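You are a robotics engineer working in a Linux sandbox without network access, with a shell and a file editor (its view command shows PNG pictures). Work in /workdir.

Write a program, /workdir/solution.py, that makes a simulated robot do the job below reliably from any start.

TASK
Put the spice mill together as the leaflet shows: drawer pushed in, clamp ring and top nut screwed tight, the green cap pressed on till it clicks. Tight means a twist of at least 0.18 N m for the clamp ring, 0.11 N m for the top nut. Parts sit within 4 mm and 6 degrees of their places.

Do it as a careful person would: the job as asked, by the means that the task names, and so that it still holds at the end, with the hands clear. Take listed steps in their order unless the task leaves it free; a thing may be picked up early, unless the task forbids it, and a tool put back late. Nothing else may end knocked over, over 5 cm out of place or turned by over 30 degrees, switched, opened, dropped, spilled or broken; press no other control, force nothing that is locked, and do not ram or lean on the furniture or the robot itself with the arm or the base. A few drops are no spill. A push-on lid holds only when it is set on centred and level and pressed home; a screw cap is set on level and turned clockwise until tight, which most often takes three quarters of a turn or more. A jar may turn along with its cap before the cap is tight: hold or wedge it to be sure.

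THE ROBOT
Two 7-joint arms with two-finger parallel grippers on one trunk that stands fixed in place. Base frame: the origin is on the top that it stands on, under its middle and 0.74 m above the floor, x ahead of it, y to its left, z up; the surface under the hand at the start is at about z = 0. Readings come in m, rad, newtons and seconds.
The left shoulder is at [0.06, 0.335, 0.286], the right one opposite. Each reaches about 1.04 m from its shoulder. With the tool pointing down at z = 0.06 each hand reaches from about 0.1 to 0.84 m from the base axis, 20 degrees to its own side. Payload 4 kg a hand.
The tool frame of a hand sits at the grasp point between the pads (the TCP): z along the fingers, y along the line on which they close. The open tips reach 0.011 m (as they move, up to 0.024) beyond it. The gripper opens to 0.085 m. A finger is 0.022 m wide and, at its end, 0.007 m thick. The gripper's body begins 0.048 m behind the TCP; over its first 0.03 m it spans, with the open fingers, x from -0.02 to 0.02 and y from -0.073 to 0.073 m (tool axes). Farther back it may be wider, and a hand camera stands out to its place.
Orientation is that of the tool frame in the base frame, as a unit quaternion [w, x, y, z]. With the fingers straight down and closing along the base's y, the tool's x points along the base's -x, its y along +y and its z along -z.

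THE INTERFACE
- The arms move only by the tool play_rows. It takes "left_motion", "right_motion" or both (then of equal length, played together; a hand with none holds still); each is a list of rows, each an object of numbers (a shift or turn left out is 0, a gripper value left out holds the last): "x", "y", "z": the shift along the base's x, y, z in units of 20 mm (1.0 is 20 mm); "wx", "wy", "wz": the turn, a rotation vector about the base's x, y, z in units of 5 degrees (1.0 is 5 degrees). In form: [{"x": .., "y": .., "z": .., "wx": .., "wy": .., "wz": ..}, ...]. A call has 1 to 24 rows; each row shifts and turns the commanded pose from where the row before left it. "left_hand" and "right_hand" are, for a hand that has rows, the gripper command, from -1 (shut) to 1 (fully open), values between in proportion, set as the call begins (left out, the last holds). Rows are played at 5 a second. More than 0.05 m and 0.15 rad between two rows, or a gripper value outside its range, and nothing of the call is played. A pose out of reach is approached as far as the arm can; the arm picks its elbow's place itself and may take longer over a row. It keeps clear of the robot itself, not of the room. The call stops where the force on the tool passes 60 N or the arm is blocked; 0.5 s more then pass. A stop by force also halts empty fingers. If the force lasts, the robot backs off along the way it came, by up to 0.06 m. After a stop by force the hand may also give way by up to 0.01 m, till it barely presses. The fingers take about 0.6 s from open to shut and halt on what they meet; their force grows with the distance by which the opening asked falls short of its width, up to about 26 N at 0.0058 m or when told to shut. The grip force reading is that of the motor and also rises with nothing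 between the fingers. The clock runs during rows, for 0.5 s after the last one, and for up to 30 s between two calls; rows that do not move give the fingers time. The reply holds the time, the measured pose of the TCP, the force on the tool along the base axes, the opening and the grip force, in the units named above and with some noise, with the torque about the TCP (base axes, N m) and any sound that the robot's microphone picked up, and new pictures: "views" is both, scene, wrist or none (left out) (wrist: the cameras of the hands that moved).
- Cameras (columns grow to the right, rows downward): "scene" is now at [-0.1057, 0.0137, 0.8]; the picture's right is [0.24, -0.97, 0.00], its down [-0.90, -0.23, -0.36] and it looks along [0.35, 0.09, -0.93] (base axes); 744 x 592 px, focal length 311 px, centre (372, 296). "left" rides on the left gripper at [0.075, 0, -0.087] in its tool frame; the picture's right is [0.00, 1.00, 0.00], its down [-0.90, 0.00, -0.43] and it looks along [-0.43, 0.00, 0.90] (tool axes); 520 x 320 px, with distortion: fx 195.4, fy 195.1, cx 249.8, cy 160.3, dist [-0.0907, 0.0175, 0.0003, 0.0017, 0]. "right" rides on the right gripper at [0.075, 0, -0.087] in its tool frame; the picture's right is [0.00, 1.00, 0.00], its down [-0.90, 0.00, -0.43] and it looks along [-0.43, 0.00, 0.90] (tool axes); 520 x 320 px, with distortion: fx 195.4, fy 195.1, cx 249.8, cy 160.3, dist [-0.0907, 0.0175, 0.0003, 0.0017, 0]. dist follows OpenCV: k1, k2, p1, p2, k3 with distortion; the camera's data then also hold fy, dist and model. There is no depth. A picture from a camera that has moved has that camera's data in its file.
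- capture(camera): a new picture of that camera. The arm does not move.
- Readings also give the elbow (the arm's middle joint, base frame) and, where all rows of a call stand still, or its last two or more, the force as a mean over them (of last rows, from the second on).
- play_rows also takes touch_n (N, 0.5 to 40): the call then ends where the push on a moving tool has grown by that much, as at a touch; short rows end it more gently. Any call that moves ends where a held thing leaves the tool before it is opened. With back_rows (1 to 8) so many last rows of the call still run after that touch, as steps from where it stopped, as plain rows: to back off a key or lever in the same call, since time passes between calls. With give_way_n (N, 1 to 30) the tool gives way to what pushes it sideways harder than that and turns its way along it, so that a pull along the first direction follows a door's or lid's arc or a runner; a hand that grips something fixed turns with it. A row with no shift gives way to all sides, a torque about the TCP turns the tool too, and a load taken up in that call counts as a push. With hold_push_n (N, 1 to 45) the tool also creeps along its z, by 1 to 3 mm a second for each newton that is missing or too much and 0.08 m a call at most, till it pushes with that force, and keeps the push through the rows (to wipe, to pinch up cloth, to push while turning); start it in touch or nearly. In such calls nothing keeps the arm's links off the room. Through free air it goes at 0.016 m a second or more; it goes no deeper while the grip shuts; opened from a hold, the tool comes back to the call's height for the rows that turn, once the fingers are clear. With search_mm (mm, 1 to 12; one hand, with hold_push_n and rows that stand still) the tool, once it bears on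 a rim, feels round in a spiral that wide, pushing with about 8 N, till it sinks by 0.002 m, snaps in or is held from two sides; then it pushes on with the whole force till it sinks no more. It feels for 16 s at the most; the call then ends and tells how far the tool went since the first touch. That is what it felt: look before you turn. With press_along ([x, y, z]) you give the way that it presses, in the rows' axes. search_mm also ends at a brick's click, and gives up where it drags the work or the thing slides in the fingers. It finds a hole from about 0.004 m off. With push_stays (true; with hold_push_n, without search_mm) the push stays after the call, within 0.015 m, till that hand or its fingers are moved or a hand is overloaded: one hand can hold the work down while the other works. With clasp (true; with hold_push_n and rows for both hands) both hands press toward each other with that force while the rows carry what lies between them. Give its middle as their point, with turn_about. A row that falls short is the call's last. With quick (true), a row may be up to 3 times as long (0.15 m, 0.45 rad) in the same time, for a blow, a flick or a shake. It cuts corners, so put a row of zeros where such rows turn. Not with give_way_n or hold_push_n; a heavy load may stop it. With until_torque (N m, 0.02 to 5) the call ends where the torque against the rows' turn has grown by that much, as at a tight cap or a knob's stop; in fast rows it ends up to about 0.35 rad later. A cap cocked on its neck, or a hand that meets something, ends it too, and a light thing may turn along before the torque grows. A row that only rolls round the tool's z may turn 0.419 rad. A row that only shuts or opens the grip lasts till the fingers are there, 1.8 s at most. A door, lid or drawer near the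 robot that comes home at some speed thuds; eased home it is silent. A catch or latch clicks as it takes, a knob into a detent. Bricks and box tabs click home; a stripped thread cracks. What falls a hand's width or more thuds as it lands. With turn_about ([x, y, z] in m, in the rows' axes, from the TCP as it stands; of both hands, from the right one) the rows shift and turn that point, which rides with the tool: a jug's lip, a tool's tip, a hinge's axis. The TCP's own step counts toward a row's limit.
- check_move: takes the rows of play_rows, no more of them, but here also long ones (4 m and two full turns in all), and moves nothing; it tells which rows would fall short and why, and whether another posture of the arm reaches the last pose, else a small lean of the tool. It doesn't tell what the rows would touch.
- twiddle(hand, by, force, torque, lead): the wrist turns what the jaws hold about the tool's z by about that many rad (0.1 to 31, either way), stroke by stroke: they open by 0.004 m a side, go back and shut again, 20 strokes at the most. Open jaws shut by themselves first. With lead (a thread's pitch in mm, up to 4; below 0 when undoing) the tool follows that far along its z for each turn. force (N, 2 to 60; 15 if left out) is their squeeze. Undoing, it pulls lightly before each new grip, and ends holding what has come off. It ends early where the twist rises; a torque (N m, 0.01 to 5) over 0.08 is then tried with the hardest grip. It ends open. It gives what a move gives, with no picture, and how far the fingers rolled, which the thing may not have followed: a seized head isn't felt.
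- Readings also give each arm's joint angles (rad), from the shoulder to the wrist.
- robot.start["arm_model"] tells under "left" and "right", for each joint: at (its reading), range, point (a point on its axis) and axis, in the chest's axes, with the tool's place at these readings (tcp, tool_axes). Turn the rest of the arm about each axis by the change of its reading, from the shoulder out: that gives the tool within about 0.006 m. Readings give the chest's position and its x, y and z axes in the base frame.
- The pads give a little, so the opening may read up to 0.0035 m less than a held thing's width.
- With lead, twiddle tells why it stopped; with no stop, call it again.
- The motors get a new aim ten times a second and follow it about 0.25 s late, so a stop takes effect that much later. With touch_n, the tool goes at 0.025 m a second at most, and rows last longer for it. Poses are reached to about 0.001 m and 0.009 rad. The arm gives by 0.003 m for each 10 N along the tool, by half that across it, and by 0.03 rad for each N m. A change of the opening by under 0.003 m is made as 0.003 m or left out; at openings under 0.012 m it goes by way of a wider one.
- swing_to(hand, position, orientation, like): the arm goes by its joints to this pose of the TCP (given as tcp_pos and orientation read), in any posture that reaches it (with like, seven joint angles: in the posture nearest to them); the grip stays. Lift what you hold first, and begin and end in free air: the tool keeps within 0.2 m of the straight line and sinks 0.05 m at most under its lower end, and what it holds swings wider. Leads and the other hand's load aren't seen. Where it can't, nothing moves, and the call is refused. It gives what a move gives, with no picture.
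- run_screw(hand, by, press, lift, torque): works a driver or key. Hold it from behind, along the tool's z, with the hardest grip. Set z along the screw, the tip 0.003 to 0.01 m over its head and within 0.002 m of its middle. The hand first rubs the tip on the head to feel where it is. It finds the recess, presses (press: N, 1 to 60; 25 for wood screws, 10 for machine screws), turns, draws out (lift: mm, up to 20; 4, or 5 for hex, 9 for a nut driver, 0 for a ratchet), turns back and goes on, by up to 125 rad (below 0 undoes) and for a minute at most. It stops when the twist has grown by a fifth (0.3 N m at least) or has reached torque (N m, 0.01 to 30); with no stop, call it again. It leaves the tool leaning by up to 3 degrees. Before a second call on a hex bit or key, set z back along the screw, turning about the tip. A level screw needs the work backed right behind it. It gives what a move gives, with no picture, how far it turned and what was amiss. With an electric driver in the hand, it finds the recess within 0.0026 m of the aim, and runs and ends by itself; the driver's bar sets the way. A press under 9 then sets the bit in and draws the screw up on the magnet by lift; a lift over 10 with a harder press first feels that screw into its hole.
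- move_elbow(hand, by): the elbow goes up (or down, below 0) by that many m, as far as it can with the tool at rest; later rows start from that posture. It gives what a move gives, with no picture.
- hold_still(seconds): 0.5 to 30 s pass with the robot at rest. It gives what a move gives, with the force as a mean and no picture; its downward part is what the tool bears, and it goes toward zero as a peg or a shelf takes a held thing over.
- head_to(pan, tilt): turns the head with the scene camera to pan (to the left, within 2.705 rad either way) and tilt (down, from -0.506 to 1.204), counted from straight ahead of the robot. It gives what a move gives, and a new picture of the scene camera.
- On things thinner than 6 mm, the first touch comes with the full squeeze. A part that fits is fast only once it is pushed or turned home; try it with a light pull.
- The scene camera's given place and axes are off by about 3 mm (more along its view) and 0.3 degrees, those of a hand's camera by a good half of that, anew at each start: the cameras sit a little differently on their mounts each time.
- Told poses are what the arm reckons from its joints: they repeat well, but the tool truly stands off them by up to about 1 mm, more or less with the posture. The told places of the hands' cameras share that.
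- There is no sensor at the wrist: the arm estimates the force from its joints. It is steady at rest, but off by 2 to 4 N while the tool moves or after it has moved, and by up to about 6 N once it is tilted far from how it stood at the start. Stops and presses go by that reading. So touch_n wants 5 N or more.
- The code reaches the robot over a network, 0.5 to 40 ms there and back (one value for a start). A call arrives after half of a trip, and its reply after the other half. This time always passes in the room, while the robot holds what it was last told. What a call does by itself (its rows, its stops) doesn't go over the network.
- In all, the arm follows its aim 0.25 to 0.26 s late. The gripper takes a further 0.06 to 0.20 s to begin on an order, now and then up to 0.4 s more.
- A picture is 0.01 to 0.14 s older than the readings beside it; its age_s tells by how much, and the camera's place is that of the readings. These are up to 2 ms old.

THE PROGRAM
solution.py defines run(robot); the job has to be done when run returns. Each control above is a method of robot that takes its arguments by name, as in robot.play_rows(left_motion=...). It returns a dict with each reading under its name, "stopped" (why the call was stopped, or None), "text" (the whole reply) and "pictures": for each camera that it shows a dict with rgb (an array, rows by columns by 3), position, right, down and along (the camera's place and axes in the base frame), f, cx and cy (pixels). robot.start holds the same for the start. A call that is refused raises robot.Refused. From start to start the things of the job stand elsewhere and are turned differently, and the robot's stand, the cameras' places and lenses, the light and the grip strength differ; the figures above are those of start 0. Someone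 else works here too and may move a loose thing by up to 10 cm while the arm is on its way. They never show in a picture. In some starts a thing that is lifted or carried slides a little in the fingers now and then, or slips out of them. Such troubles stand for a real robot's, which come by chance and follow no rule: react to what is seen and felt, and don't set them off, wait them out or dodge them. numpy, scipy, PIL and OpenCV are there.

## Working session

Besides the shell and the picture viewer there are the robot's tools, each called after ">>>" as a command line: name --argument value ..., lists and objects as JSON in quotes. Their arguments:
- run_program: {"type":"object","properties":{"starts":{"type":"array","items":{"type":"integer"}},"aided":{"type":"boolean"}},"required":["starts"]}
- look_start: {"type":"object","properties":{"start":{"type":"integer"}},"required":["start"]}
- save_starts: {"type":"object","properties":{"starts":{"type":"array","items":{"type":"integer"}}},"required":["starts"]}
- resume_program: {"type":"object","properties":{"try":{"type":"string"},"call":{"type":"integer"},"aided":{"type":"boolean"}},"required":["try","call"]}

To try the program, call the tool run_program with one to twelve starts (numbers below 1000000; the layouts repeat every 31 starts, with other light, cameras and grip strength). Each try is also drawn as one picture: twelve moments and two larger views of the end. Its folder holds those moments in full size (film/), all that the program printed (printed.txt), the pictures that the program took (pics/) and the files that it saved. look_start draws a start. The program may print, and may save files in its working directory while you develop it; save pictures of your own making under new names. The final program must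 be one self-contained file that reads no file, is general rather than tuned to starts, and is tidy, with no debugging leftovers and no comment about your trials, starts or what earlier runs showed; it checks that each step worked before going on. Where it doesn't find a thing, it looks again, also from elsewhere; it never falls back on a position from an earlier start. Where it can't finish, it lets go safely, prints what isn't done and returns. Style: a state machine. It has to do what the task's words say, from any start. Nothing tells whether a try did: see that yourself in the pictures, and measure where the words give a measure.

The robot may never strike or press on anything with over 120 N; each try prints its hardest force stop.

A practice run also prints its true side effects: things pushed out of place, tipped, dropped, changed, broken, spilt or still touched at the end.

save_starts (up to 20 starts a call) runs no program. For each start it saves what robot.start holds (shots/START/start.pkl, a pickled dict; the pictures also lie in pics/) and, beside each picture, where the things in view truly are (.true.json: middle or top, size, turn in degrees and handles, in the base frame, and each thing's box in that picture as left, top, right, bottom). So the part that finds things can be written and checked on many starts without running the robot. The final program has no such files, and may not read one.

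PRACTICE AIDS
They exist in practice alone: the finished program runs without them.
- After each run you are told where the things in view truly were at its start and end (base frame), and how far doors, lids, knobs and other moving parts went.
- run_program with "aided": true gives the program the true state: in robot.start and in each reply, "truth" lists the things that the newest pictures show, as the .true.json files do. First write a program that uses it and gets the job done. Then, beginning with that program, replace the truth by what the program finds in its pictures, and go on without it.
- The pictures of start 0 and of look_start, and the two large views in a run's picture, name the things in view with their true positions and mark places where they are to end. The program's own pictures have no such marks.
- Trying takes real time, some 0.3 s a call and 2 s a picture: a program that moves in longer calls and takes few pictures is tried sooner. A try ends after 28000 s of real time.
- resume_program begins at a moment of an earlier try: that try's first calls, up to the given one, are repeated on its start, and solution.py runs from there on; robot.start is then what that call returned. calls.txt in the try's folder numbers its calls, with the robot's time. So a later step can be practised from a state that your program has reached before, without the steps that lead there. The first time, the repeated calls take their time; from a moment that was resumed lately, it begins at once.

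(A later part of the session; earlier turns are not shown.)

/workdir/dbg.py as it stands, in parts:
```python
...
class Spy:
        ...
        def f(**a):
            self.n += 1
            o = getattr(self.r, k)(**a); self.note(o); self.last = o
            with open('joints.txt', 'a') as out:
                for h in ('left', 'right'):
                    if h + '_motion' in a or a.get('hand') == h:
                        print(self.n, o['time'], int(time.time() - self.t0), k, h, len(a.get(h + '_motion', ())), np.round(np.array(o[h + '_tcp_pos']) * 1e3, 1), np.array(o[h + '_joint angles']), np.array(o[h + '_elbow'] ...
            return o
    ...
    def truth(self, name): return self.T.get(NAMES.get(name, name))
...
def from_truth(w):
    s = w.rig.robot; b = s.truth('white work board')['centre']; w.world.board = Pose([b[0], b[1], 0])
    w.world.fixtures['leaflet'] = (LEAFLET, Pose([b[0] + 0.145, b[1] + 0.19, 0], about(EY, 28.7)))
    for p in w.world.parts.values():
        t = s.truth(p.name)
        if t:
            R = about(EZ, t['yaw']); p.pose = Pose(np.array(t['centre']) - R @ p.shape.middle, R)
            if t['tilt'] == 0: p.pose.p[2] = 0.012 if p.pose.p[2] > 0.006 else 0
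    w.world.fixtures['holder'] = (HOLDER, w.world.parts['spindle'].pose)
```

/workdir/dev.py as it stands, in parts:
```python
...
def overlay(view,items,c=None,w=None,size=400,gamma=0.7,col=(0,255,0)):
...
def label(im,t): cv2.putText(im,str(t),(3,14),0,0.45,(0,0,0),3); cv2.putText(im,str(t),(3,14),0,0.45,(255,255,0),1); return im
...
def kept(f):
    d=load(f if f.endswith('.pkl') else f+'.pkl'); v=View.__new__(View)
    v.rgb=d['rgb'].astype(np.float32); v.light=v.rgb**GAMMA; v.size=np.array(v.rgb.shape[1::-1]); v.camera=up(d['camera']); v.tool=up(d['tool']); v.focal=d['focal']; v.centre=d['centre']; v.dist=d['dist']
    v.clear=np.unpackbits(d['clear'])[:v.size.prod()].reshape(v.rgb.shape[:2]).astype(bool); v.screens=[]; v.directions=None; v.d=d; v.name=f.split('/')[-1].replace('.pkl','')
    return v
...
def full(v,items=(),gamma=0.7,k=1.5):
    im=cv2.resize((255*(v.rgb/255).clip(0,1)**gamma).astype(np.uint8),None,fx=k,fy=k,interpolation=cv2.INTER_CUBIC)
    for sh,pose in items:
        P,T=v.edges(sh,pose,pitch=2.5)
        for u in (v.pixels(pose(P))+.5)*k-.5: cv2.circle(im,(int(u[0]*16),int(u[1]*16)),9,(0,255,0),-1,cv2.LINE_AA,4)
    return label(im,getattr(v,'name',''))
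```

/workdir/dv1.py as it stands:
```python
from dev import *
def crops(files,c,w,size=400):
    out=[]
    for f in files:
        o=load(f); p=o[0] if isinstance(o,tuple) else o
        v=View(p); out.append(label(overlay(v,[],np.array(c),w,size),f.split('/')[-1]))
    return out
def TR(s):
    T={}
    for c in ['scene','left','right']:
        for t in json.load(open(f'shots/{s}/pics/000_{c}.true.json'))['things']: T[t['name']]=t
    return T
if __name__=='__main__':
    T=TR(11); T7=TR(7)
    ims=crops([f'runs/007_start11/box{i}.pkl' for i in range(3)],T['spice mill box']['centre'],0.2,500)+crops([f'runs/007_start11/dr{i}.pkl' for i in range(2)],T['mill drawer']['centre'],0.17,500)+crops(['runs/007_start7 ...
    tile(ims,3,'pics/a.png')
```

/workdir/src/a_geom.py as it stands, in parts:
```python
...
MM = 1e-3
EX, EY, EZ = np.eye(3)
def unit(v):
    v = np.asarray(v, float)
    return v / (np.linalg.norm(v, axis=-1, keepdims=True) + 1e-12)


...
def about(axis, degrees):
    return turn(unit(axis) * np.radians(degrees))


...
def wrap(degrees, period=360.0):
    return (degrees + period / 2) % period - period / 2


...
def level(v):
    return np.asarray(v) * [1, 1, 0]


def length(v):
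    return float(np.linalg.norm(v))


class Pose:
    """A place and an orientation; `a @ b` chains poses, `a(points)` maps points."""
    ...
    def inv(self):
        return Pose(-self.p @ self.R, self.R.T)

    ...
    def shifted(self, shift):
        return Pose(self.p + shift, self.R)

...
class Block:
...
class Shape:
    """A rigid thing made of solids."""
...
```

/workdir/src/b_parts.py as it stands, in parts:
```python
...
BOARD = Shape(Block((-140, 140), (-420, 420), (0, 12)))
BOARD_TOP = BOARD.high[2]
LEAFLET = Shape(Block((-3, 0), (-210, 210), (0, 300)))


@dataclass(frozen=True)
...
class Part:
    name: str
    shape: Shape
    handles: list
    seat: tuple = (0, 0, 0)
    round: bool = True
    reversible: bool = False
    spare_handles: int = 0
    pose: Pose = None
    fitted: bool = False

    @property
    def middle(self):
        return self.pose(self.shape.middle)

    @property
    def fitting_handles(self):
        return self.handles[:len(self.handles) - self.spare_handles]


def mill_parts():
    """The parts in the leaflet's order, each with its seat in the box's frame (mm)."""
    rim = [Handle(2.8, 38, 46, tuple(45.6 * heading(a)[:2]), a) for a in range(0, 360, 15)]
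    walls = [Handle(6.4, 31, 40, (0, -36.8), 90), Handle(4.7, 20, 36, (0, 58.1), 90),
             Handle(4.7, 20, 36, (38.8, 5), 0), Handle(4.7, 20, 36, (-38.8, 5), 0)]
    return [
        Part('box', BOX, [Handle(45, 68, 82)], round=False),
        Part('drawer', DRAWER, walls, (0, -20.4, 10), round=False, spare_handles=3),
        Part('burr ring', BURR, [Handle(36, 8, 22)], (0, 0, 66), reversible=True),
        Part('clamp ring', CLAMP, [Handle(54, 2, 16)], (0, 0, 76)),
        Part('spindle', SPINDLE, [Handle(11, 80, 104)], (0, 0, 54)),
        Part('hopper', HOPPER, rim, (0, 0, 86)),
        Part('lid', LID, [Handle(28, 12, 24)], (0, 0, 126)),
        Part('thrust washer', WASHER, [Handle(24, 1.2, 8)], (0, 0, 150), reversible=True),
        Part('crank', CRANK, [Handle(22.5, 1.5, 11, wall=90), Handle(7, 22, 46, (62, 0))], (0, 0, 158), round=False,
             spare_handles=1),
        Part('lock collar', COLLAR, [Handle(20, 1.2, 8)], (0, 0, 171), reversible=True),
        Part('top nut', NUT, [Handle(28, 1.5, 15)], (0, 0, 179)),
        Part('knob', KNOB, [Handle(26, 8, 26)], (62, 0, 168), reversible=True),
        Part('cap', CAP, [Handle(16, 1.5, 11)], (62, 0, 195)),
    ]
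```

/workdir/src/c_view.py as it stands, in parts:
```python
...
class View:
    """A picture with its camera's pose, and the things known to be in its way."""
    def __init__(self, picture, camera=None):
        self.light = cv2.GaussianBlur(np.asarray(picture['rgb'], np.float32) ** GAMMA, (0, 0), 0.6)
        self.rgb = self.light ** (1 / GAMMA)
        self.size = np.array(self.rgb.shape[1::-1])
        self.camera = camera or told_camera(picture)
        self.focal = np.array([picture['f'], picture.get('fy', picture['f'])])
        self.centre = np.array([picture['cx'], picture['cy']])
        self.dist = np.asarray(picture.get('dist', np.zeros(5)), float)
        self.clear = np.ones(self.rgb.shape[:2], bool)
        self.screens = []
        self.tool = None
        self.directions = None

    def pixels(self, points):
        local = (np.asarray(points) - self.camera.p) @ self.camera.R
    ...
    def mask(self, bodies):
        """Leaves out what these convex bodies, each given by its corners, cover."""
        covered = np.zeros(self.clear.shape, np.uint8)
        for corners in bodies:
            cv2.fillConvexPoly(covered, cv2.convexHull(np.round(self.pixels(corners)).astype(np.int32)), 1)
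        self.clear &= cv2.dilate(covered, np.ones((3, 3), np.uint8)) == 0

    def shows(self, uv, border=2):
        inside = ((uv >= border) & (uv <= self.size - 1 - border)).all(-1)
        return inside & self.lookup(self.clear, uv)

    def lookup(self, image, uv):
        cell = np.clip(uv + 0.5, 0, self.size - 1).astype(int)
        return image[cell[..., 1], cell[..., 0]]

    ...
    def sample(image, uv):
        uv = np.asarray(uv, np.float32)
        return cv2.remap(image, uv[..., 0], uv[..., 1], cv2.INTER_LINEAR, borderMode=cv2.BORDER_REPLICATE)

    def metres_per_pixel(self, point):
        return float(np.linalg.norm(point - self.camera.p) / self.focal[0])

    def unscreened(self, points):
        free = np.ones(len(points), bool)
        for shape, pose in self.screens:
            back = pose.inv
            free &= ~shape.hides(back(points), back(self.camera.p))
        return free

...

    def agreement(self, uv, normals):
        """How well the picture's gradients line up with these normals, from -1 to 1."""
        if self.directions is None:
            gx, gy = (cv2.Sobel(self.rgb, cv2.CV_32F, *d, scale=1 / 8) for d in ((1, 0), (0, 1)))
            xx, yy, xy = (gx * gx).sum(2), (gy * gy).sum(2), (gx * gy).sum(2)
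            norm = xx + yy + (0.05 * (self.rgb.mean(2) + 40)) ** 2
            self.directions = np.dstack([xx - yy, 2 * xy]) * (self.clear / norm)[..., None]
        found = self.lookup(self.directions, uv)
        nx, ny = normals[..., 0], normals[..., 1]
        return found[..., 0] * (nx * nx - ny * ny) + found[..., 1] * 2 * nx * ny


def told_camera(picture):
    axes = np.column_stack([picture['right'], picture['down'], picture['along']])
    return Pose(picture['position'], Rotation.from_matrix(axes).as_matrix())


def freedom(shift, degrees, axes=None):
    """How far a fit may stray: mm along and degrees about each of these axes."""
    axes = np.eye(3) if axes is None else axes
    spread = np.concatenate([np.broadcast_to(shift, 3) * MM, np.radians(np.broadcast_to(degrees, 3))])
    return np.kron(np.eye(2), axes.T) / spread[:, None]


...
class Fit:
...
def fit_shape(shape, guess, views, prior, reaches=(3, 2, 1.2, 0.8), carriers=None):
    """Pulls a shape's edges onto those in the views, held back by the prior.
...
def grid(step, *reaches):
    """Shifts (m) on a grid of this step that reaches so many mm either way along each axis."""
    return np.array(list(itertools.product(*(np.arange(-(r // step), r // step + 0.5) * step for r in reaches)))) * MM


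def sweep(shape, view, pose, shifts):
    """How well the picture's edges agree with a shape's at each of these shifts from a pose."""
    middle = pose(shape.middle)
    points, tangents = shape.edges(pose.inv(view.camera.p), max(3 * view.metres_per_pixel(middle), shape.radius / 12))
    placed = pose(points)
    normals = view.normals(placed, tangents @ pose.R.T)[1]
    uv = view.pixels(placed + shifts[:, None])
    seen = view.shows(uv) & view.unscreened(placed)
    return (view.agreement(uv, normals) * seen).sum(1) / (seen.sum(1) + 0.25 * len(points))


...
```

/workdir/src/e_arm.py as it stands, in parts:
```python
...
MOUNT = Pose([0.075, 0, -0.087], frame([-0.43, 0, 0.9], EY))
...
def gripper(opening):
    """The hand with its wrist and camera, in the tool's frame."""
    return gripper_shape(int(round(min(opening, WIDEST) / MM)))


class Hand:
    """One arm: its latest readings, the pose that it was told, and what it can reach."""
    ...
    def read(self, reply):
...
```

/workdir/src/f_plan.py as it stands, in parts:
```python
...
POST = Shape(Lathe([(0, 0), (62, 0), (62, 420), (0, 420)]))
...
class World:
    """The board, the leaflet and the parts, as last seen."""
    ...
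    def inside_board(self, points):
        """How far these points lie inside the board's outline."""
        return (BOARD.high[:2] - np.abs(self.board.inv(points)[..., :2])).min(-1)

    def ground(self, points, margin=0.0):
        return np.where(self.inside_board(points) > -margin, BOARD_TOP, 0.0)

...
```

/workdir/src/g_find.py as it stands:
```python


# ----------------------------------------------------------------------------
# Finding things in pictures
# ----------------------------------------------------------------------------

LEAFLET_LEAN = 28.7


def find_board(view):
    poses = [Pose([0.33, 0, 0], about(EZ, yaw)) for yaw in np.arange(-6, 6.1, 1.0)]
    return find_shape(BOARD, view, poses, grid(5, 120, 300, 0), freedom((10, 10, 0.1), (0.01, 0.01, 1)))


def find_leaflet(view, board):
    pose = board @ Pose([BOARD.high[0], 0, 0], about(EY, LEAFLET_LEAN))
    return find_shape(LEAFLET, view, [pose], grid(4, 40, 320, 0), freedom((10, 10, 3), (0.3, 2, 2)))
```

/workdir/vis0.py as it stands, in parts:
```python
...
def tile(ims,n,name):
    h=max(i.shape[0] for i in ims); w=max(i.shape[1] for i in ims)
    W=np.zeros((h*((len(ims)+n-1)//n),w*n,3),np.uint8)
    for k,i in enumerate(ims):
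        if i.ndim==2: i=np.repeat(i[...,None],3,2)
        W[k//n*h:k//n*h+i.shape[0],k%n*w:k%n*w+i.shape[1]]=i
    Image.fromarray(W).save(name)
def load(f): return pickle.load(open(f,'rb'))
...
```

```bash
cd /workdir
python3 - <<'EOF'
p='src/b_parts.py'; s=open(p).read()
s=s.replace('''    name: str
    shape: Shape
    handles: list
''','''    """A part of the mill. Its colour is the log of red over green and of green over blue, against white."""
    name: str
    shape: Shape
    colour: tuple
    handles: list
''')
s=s.replace("LEAFLET = Shape(Block((-3, 0), (-210, 210), (0, 300)))\n","LEAFLET = Shape(Block((-3, 0), (-210, 210), (0, 300)))\nGREY, WALNUT = (0.02, 0.0), (0.27, 0.16)\n")
for n,c in (('BOX','WALNUT'),('DRAWER','(0.21, 0.38)'),('BURR','GREY'),('CLAMP','GREY'),('SPINDLE','GREY'),('HOPPER','(0.33, 1.0)'),('LID','WALNUT'),('WASHER','(-0.3, -0.44)'),('CRANK','(0.65, 0.04)'),('COLLAR','(0.24, 0.68)'),('NUT','GREY'),('KNOB','(0.16, 0.3)'),('CAP','(-0.44, 0.42)')):
    assert s.count("', %s, "%n)==1; s=s.replace("', %s, "%n,"', %s, %s, "%(n,c))
open(p,'w').write(s)

p='src/c_view.py'; s=open(p).read()
s=s.replace('''        self.tool = None
        self.directions = None
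''','''        self.tool = None
        self.white = np.full(3, 200.0)
        self.likenesses = {}
''')
i=s.index('    def agreement(self'); j=s.index('def told_camera')
s=s[:i]+'''    @functools.cached_property
    def directions(self):
        """The gradients as doubled angles, with a length of nearly 1 on a clear edge."""
        gx, gy = (cv2.Sobel(self.rgb, cv2.CV_32F, *d, scale=1 / 8) for d in ((1, 0), (0, 1)))
        xx, yy, xy = (gx * gx).sum(2), (gy * gy).sum(2), (gx * gy).sum(2)
        return np.dstack([xx - yy, 2 * xy]) / (xx + yy + (0.05 * (self.rgb.mean(2) + 40)) ** 2)[..., None]

    def agreement(self, uv, normals):
        """How well the picture's gradients line up with these normals, from -1 to 1."""
        found = self.lookup(self.directions, uv)
        nx, ny = normals[..., 0], normals[..., 1]
        return found[..., 0] * (nx * nx - ny * ny) + found[..., 1] * 2 * nx * ny

    def likeness(self, colour):
        """For each pixel, how much of this colour there is within two pixels of it, from 0 to 1."""
        if colour not in self.likenesses:
            tone = np.log((self.rgb + 8) / (self.white + 8))
            chroma, wanted = tone[..., :2] - tone[..., 1:], np.array(colour)
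            strength = np.clip(chroma @ wanted / (wanted @ wanted), 0.65, 1.5)
            miss = np.linalg.norm(chroma - strength[..., None] * wanted, axis=2) / (0.04 + 0.1 * length(wanted))
            like = np.exp(-0.5 * miss ** 2) * (np.clip(-tone[..., 1] / 0.3, 0, 1) if colour == GREY else 1)
            like = cv2.medianBlur(like.astype(np.float32), 3)
            self.likenesses[colour] = cv2.dilate(like, cv2.getStructuringElement(cv2.MORPH_ELLIPSE, (5, 5)))
        return self.likenesses[colour]


'''+s[j:]
i=s.index('def sweep(')
s=s[:i]+'''def sweep(shape, views, pose, shifts, colour=None):
    """How well the pictures' edges agree with a shape's at each of these shifts from a pose."""
    middle = pose(shape.middle)
    total, count = 0.0, 1e-9
    for view in views:
        spacing = max(3 * view.metres_per_pixel(middle), shape.radius / 12)
        points, tangents = shape.edges(pose.inv(view.camera.p), spacing)
        placed = pose(points)
        normals = view.normals(placed, tangents @ pose.R.T)[1]
        uv = view.pixels(placed + shifts[:, None])
        seen = view.shows(uv) & view.unscreened(placed)
        weight = seen * view.lookup(view.likeness(colour), uv) if colour else seen
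        total = total + (view.agreement(uv, normals) * weight).sum(1)
        count = count + seen.sum(1) + 0.25 * len(points)
    return total / count


def find_shape(shape, view, poses, shifts, prior, carrier=Pose(), tries=4):
    """Sweeps a shape over all these poses and shifts, and gives the best fit from the likeliest of them."""
    scores = np.array([sweep(shape, [view], carrier @ pose, shifts @ carrier.R.T) for pose in poses])
    fits = []
    for _ in range(tries):
        i, j = np.unravel_index(np.argmax(scores), scores.shape)
        fits.append(fit_shape(shape, poses[i].shifted(shifts[j]), [view], prior, (2, 1.5, 1.2, 0.8), [carrier]))
        scores[max(0, i - 1):i + 2, np.linalg.norm(shifts - shifts[j], axis=1) < 2.5 * MM] = -np.inf
    return max(fits, key=lambda fit: fit.support * fit.samples / (fit.samples + 15))
'''
open(p,'w').write(s)
p='dev.py'; s=open(p).read()
s=s.replace("v.directions=None;","v.likenesses={}; v.white=np.full(3,200.);")
open(p,'w').write(s)
EOF
cat >> src/g_find.py <<'EOF'


def board_white(views, board):
    """The board's colour as one camera shows it."""
    spots = board(grid(10, 120, 400, 0) + BOARD_TOP * EZ)
    samples = np.vstack([view.lookup(view.rgb, uv)[view.shows(uv)] for view in views for uv in [view.pixels(spots)]])
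    return np.median(samples[samples.min(1) >= np.median(samples.min(1))], axis=0)


class Finder:
    """Finds loose parts in pictures, however they lie."""

    CELL = 3 * MM

    def __init__(self, world):
        self.world = world

    def likely_spots(self, part, views, centre, reach, count):
        """Places near the centre where edges of the part's colour run all ways, the likeliest first."""
        shape = part.shape
        xs, ys = (np.arange(-r, r, self.CELL) for r in reach)
        cells = np.stack(np.meshgrid(xs, ys, 0.0, indexing='ij'), -1)[:, :, 0] + centre
        cells[..., 2] = BOARD_TOP / 2 + min(0.7 * shape.high[2], 0.06 if part is self.world.box else 0.03)
        spread = 0.3 * max((shape.high - shape.low)[:2]) / self.CELL
        total, weight = 0.0, 0.3
        for view in views:
            edges = view.directions * (view.likeness(part.colour) * view.clear)[..., None]
            edges = np.dstack([edges, np.linalg.norm(edges, axis=2)]).astype(np.float32)
            uv = view.pixels(cells)
            seen = view.shows(uv) * np.clip((unit(view.camera.p - cells)[..., 2] - 0.45) / 0.3, 0, 1)
            spread_out = cv2.GaussianBlur(view.sample(cv2.GaussianBlur(edges, (0, 0), 1), uv), (0, 0), spread)
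            total = total + seen * (spread_out[..., 2] - 0.8 * np.linalg.norm(spread_out[..., :2], axis=2))
            weight = weight + seen
        merit = cv2.GaussianBlur(total / weight, (0, 0), 1)
        peaks = (merit == ndimage.maximum_filter(merit, int(3 * spread) | 1)) & (merit > 0.25 * merit.max())
        return level(cells[peaks][np.argsort(-merit[peaks])[:count]])

    def rests(self, part, spot, tumbled):
        """Poses in which a part may lie with its middle over a spot: flat, on the board's edge, or tumbled."""
        world, shape = self.world, part.shape
        foot = min((shape.high - shape.low)[:2]) / 2
        step = min(30.0, np.degrees(7 * MM / shape.radius))
        turns = [about(EZ, yaw) for yaw in np.arange(0, 360, 360 / round(360 / step))]
        grounds = set(world.ground(spot + grid(1, 0, 0, 0), margin).item() for margin in (-foot, foot))
        if tumbled:
            tilts = (60, 90) if part.reversible else (60, 90, 135) if part.round else (90, 135, 180, 225, 270)
            ways = [(R @ about(EX, tilt), ground) for R in turns for tilt in tilts for ground in grounds]
            ways += [(about(EX, 180), ground) for ground in grounds if part.round and not part.reversible]
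        else:
            upright = turns[:1] if part.round else turns
            ways = [(R, ground) for R in upright for ground in grounds]
            if abs(world.inside_board(spot)) < shape.radius:
                steepest = min(35.0, np.degrees(BOARD_TOP / max((shape.high - shape.low)[:2]) * 2))
                ways += [(about(np.cross(EZ, world.outward(spot)), share * steepest) @ R, 0.0)
                         for R in upright for share in (0.55, 0.9)]
        return [Pose(spot - level(R @ shape.middle) + EZ * (ground - (shape.points @ R[2]).min()), R)
                for R, ground in ways]

    def quality(self, part, pose, views):
        """How well a pose fits: the part's edges have to be in the pictures, and the pictures' edges on the part."""
        shown, wanted, explained, present = 0.0, 1e-9, 0.0, 1e-9
        for view in views:
            points, tangents = view.edges(part.shape, pose, 1.2)
            if len(points) < 8:
                continue
            uv, normals = view.normals(pose(points), tangents @ pose.R.T)
            shown += (view.agreement(uv, normals) * view.lookup(view.likeness(part.colour), uv)).sum()
            wanted += len(uv) + 8
            drawn, region = np.zeros((2, *view.clear.shape), np.uint8)
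            drawn[tuple(np.round(uv[:, ::-1]).astype(int).T)] = 1
            cv2.fillConvexPoly(region, cv2.convexHull(np.round(uv).astype(np.int32)), 1)
            region = (cv2.dilate(region, np.ones((9, 9), np.uint8)) > 0) & view.clear
            strength = (view.directions[region] ** 2).sum(1) * view.likeness(part.colour)[region]
            explained += strength @ np.exp(-0.5 * (cv2.distanceTransform(1 - drawn, cv2.DIST_L2, 3)[region] / 1.8) ** 2)
            present += strength.sum()
        return max(shown, 0) / wanted * explained / present

    def fit_near(self, part, views, spot, tumbled):
        """The best fit of a part near a spot."""
        shape = part.shape
        around = spot + shape.middle[2] * EZ + shape.radius * grid(700, 700, 700, 0)
        sight = [view.shows(view.pixels(around)).mean() / length(view.camera.p - spot) ** 2 for view in views]
        views = [views[k] for k in np.argsort(sight)[::-1][:3] if sight[k] > 0.3 * max(sight)]
        poses = self.rests(part, spot, tumbled)
        step, reach = np.clip(shape.radius / 14, 1.5 * MM, 3.5 * MM) / MM, 4 + 0.3 * shape.radius / MM
        shifts = grid(step, reach, reach, 0)
        scores = np.array([sweep(shape, views[:2], pose, shifts, part.colour) for pose in poses])
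        fits = []
        for k in np.argsort(-scores.max(1))[:4]:
            guess = poses[k].shifted(shifts[np.argmax(scores[k])])
            spin = 0.1 if part.round else 4
            prior = freedom((4, 4, 0.5), (0.1, 0.1, spin)) if guess.tilt % 180 < 1 else freedom(3, 8)
            pose = fit_shape(shape, guess, views, prior).pose
            fits.append(Fit(pose, self.quality(part, pose, views)))
        return max(fits, key=lambda fit: fit.support)

    def find(self, part, views, centre, reach, count=4):
        """The best fit of a part within reach of the centre."""
        best = Fit(None)
        spots = self.likely_spots(part, views, centre, reach, count)
        for tumbled in (False, True):
            for spot in spots:
                if best.support < SURE or part.shape.radius < 0.035:
                    fit = self.fit_near(part, views, spot, tumbled)
                    LOG.append((tumbled, np.round(spot[:2] * 1e3), round(fit.support, 2), round(fit.pose.tilt)))
                    best = max(best, fit, key=lambda fit: fit.support)
        return best
SURE = 0.25
LOG = []
EOF
python3 - <<'EOF'
p='src/f_plan.py'; s=open(p).read()
s=s.replace('''    def ground(self, points''','''    def outward(self, point):
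        """The way out over the board's nearest edge."""
        local = self.board.inv(point)[:2]
        axis = np.argmin(BOARD.high[:2] - np.abs(local))
        return self.board.R[:, axis] * np.sign(local[axis])

    def ground(self, points''')
open(p,'w').write(s)
EOF
cat > sv.py <<'EOF'
from dv1 import *
NAMES = {'box': 'spice mill box', 'drawer': 'mill drawer', 'spindle': 'mill spindle', 'hopper': 'mill hopper', 'lid': 'hopper lid', 'crank': 'mill crank', 'knob': 'crank knob', 'cap': 'knob cap'}
def survey8(s):
    vs=[];T=TR(s)
    for h in('left','right'):
        for k in range(4):
            p,o=load(f'runs/008_start{s}/sv{k}{h}.pkl'); v=View(p); v.name=f'{s}{h[0]}{k}'; v.hand=h
            tool=Pose(o[h+'_tcp_pos'],told_camera(p).R@MOUNT.R.T); v.tool=tool
            v.mask([tool(b.corners) for b in gripper(.085).solids if b.span[2,1]>-0.065]); vs.append(v)
            for t in o.get('truth') or []: T[t['name']]=t
    p,o=load(f'runs/008_start{s}/scene.pkl'); sc=View(p); sc.name='scene'
    return vs,sc,T
def survey10(s):
    d=glob.glob(f'runs/*_start{s}/T0.pkl')[0][:-7]; vs=[]
    for h in('left','right'):
        for k in range(5): v=kept(f'{d}/sv{k}{h}'); v.hand=h; vs.append(v)
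    return vs,kept(d+'/scene'),load(d+'/T0.pkl')
def data(s): return survey8(s) if s<31 else survey10(s)
def tpose(t,shape):
    R=about(EZ,t['yaw']); return Pose(np.array(t['centre'])-R@shape.middle,R)
class FakeRig:
    def __init__(s):
        st=load('shots/0/start.pkl'); s.left,s.right=s.hands=Hand('left',st),Hand('right',st)
    def other(s,h): return s.right if h is s.left else s.left
def setup(s):
    vs,sc,T=data(s); W=World(FakeRig()); W.board=find_board(sc).pose; W.fixtures['leaflet']=(LEAFLET,find_leaflet(sc,W.board).pose)
    W.board=fit_shape(BOARD,W.board,vs,freedom((10,10,.1),(.01,.01,1)),(8,5,3,2,1.2)).pose
    for h in('left','right'):
        w=board_white([v for v in vs if v.hand==h],W.board)
        for v in vs:
            if v.hand==h: v.white=w
    return vs,T,W
EOF
cat > t.py <<'EOF'
from sv import *
ORDER=['box','hopper','lid','drawer','crank','washer','cap','spindle','clamp ring','burr ring','lock collar','top nut','knob']
ORDER[5]='thrust washer'
for s in map(int,sys.argv[1:]):
    vs,T,W=setup(s); print('==',s,(W.board.p-T['white work board']['centre'])[:2]*1e3); F=Finder(W); ims=[]
    for v in vs: v.mask([pose(sh.points) for sh,pose in W.fixtures.values() if sh is LEAFLET])
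    for n in ORDER:
        p=W.parts[n]; t0=time.time(); LOG.clear(); f=F.find(p,vs,level(W.board.p),(0.27,0.53)); t=T[NAMES.get(n,n)]
        e=(f.pose(p.shape.middle)-t['centre'])*1e3
        print('%-14s'%n,'BAD' if length(e)>8 else '   ',np.round(e),'tilt',round(f.pose.tilt),t['tilt'],'yaw','' if p.round else round(wrap(f.pose.yaw-t['yaw'])),'q',round(f.support,2),round(time.time()-t0,1),[l[2] for l in LOG])
        v=min(vs,key=lambda v:length(v.camera.p-t['centre'])+(not v.shows(v.pixels(t['centre']))))
        ims.append(label(overlay(v,[(p.shape,f.pose)],np.array(t['centre']),size=200),n))
        p.pose=f.pose
        for v in vs: v.mask([f.pose(p.shape.points)])
    tile(ims,7,f'pics/d{s}.png')
EOF
python3 t.py 31 & python3 t.py 33 > /tmp/o2; wait; cat /tmp/o2
```

```text
== 31 [ 1.78 -0.31]
box                [ 2. -1.  0.] tilt 5 6 yaw -90 q 0.28 9.4 [np.float64(0.28)]
hopper             [-4.  1. -3.] tilt 13 18 yaw  q 0.23 6.2 [np.float64(0.07), np.float64(0.03), np.float64(0.23), np.float64(0.09), np.float64(0.09), np.float64(0.14)]
lid                [ 1. -1. -5.] tilt 1 0 yaw  q 0.4 0.3 [np.float64(0.4)]
drawer             [ 0.  0. -0.] tilt 0 0 yaw 0 q 0.3 4.3 [np.float64(0.3)]
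crank              [ 3. -1. -0.] tilt 0 0 yaw -1 q 0.45 1.0 [np.float64(0.45)]
thrust washer      [ 1. -0. -0.] tilt 0 0 yaw  q 0.57 0.3 [np.float64(0.57), np.float64(0.33)]
cap                [ 3. -0. -3.] tilt 178 180 yaw  q 0.41 0.7 [np.float64(0.38), np.float64(0.28), np.float64(0.06), np.float64(0.15), np.float64(0.41), np.float64(0.38), np.float64(0.15), np.float64(0.14)]
spindle            [ 1.  0. -0.] tilt 0 0 yaw  q 0.18 4.6 [np.float64(0.03), np.float64(0.09), np.float64(0.18), np.float64(0.0), np.float64(0.07), np.float64(0.08), np.float64(0.08), np.float64(0.07)]
clamp ring         [ 1. -0. -0.] tilt 0 0 yaw  q 0.43 3.2 [np.float64(0.13), np.float64(0.17), np.float64(0.43), np.float64(0.03), np.float64(0.18), np.float64(0.16), np.float64(0.3), np.float64(0.07)]
burr ring          [ 1. -0. -0.] tilt 0 0 yaw  q 0.34 1.4 [np.float64(0.2), np.float64(0.34), np.float64(0.03), np.float64(0.04), np.float64(0.14), np.float64(0.14), np.float64(0.07), np.float64(0.16)]
lock collar        [ 1. -1.  0.] tilt 0 0 yaw  q 0.37 0.7 [np.float64(0.04), np.float64(0.05), np.float64(0.04), np.float64(0.37), np.float64(0.14), np.float64(0.11), np.float64(0.2), np.float64(0.3)]
top nut            [ 2.  0. -1.] tilt 0 0 yaw  q 0.53 0.6 [np.float64(0.53), np.float64(0.05), np.float64(0.14), np.float64(0.03), np.float64(0.46), np.float64(0.17), np.float64(0.15), np.float64(0.1)]
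knob               [ 1. -1. -6.] tilt 2 0 yaw  q 0.51 1.2 [np.float64(0.51), np.float64(0.07), np.float64(0.07), np.float64(0.03), np.float64(0.26), np.float64(0.09), np.float64(0.1), np.float64(0.14)]
== 33 [-1.21  0.26]
box                [-0. -1. -0.] tilt 0 0 yaw 0 q 0.23 70.5 [np.float64(0.01), np.float64(0.23), np.float64(0.02), np.float64(0.02), np.float64(0.01), np.float64(0.05), np.float64(0.02), np.float64(0.02)]
hopper             [-1. -0. -0.] tilt 15 16 yaw  q 0.32 0.4 [np.float64(0.06), np.float64(0.32)]
lid                [-1. -1.  0.] tilt 0 0 yaw  q 0.41 0.3 [np.float64(0.41)]
drawer             [ 1.  3. -0.] tilt 0 0 yaw 0 q 0.34 1.7 [np.float64(0.34)]
crank              [-2. -1.  0.] tilt 0 0 yaw 0 q 0.51 0.6 [np.float64(0.51)]
thrust washer      [-0.  2. -0.] tilt 0 0 yaw  q 0.48 0.4 [np.float64(0.48), np.float64(0.25)]
cap                [-1. -1. -1.] tilt 0 0 yaw  q 0.38 0.7 [np.float64(0.26), np.float64(0.38), np.float64(0.08), np.float64(0.1), np.float64(0.37), np.float64(0.35), np.float64(0.09), np.float64(0.11)]
spindle        BAD [-128.   76.  -19.] tilt 135 0 yaw  q 0.09 5.6 [np.float64(0.06), np.float64(0.04), np.float64(0.02), np.float64(0.03), np.float64(0.09), np.float64(0.08), np.float64(0.08), np.float64(0.05)]
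clamp ring         [ 6.  1. -1.] tilt 178 0 yaw  q 0.24 3.1 [np.float64(0.14), np.float64(0.24), np.float64(0.01), np.float64(0.06), np.float64(0.2), np.float64(0.24), np.float64(0.12), np.float64(0.14)]
burr ring          [ 1.  1. -0.] tilt 0 0 yaw  q 0.32 1.2 [np.float64(0.32), np.float64(0.1), np.float32(0.0), np.float64(0.05), np.float64(0.19), np.float64(0.16), np.float64(0.06), np.float64(0.07)]
lock collar        [ 1.  2. -0.] tilt 0 0 yaw  q 0.37 0.6 [np.float64(0.1), np.float64(0.03), np.float64(0.04), np.float64(0.37), np.float64(0.1), np.float64(0.11), np.float64(0.07), np.float64(0.25)]
top nut        BAD [192. 400.  12.] tilt 135 90 yaw  q 0.19 0.9 [np.float64(0.14), np.float64(0.03), np.float64(0.06), np.float64(0.18), np.float64(0.16), np.float64(0.04), np.float64(0.08), np.float64(0.19)]
knob               [-0.  0.  1.] tilt 89 90 yaw  q 0.31 0.8 [np.float64(0.21), np.float32(0.0), np.float64(0.09), np.float64(0.05), np.float64(0.31), np.float64(0.12), np.float64(0.1), np.float64(0.15)]
```

```bash
cd /workdir; cat > t2.py <<'EOF'
from sv import *
vs,T,W=setup(33)
ims=[]
for k in (1,2,3,7,8,9):
    v=vs[k]; ims.append(full(v,[(POST,p) for sh,p in W.fixtures.values() if sh is POST],k=1.1)); 
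    e=np.linalg.norm(v.directions,axis=2)*v.likeness(GREY)*v.clear
    ims.append(cv2.resize((255*np.dstack([e,e,v.likeness(GREY)*.5])).astype(np.uint8),None,fx=1.1,fy=1.1))
tile(ims,4,'pics/a.png')
EOF
python3 t2.py
```

```text
(no output)
```

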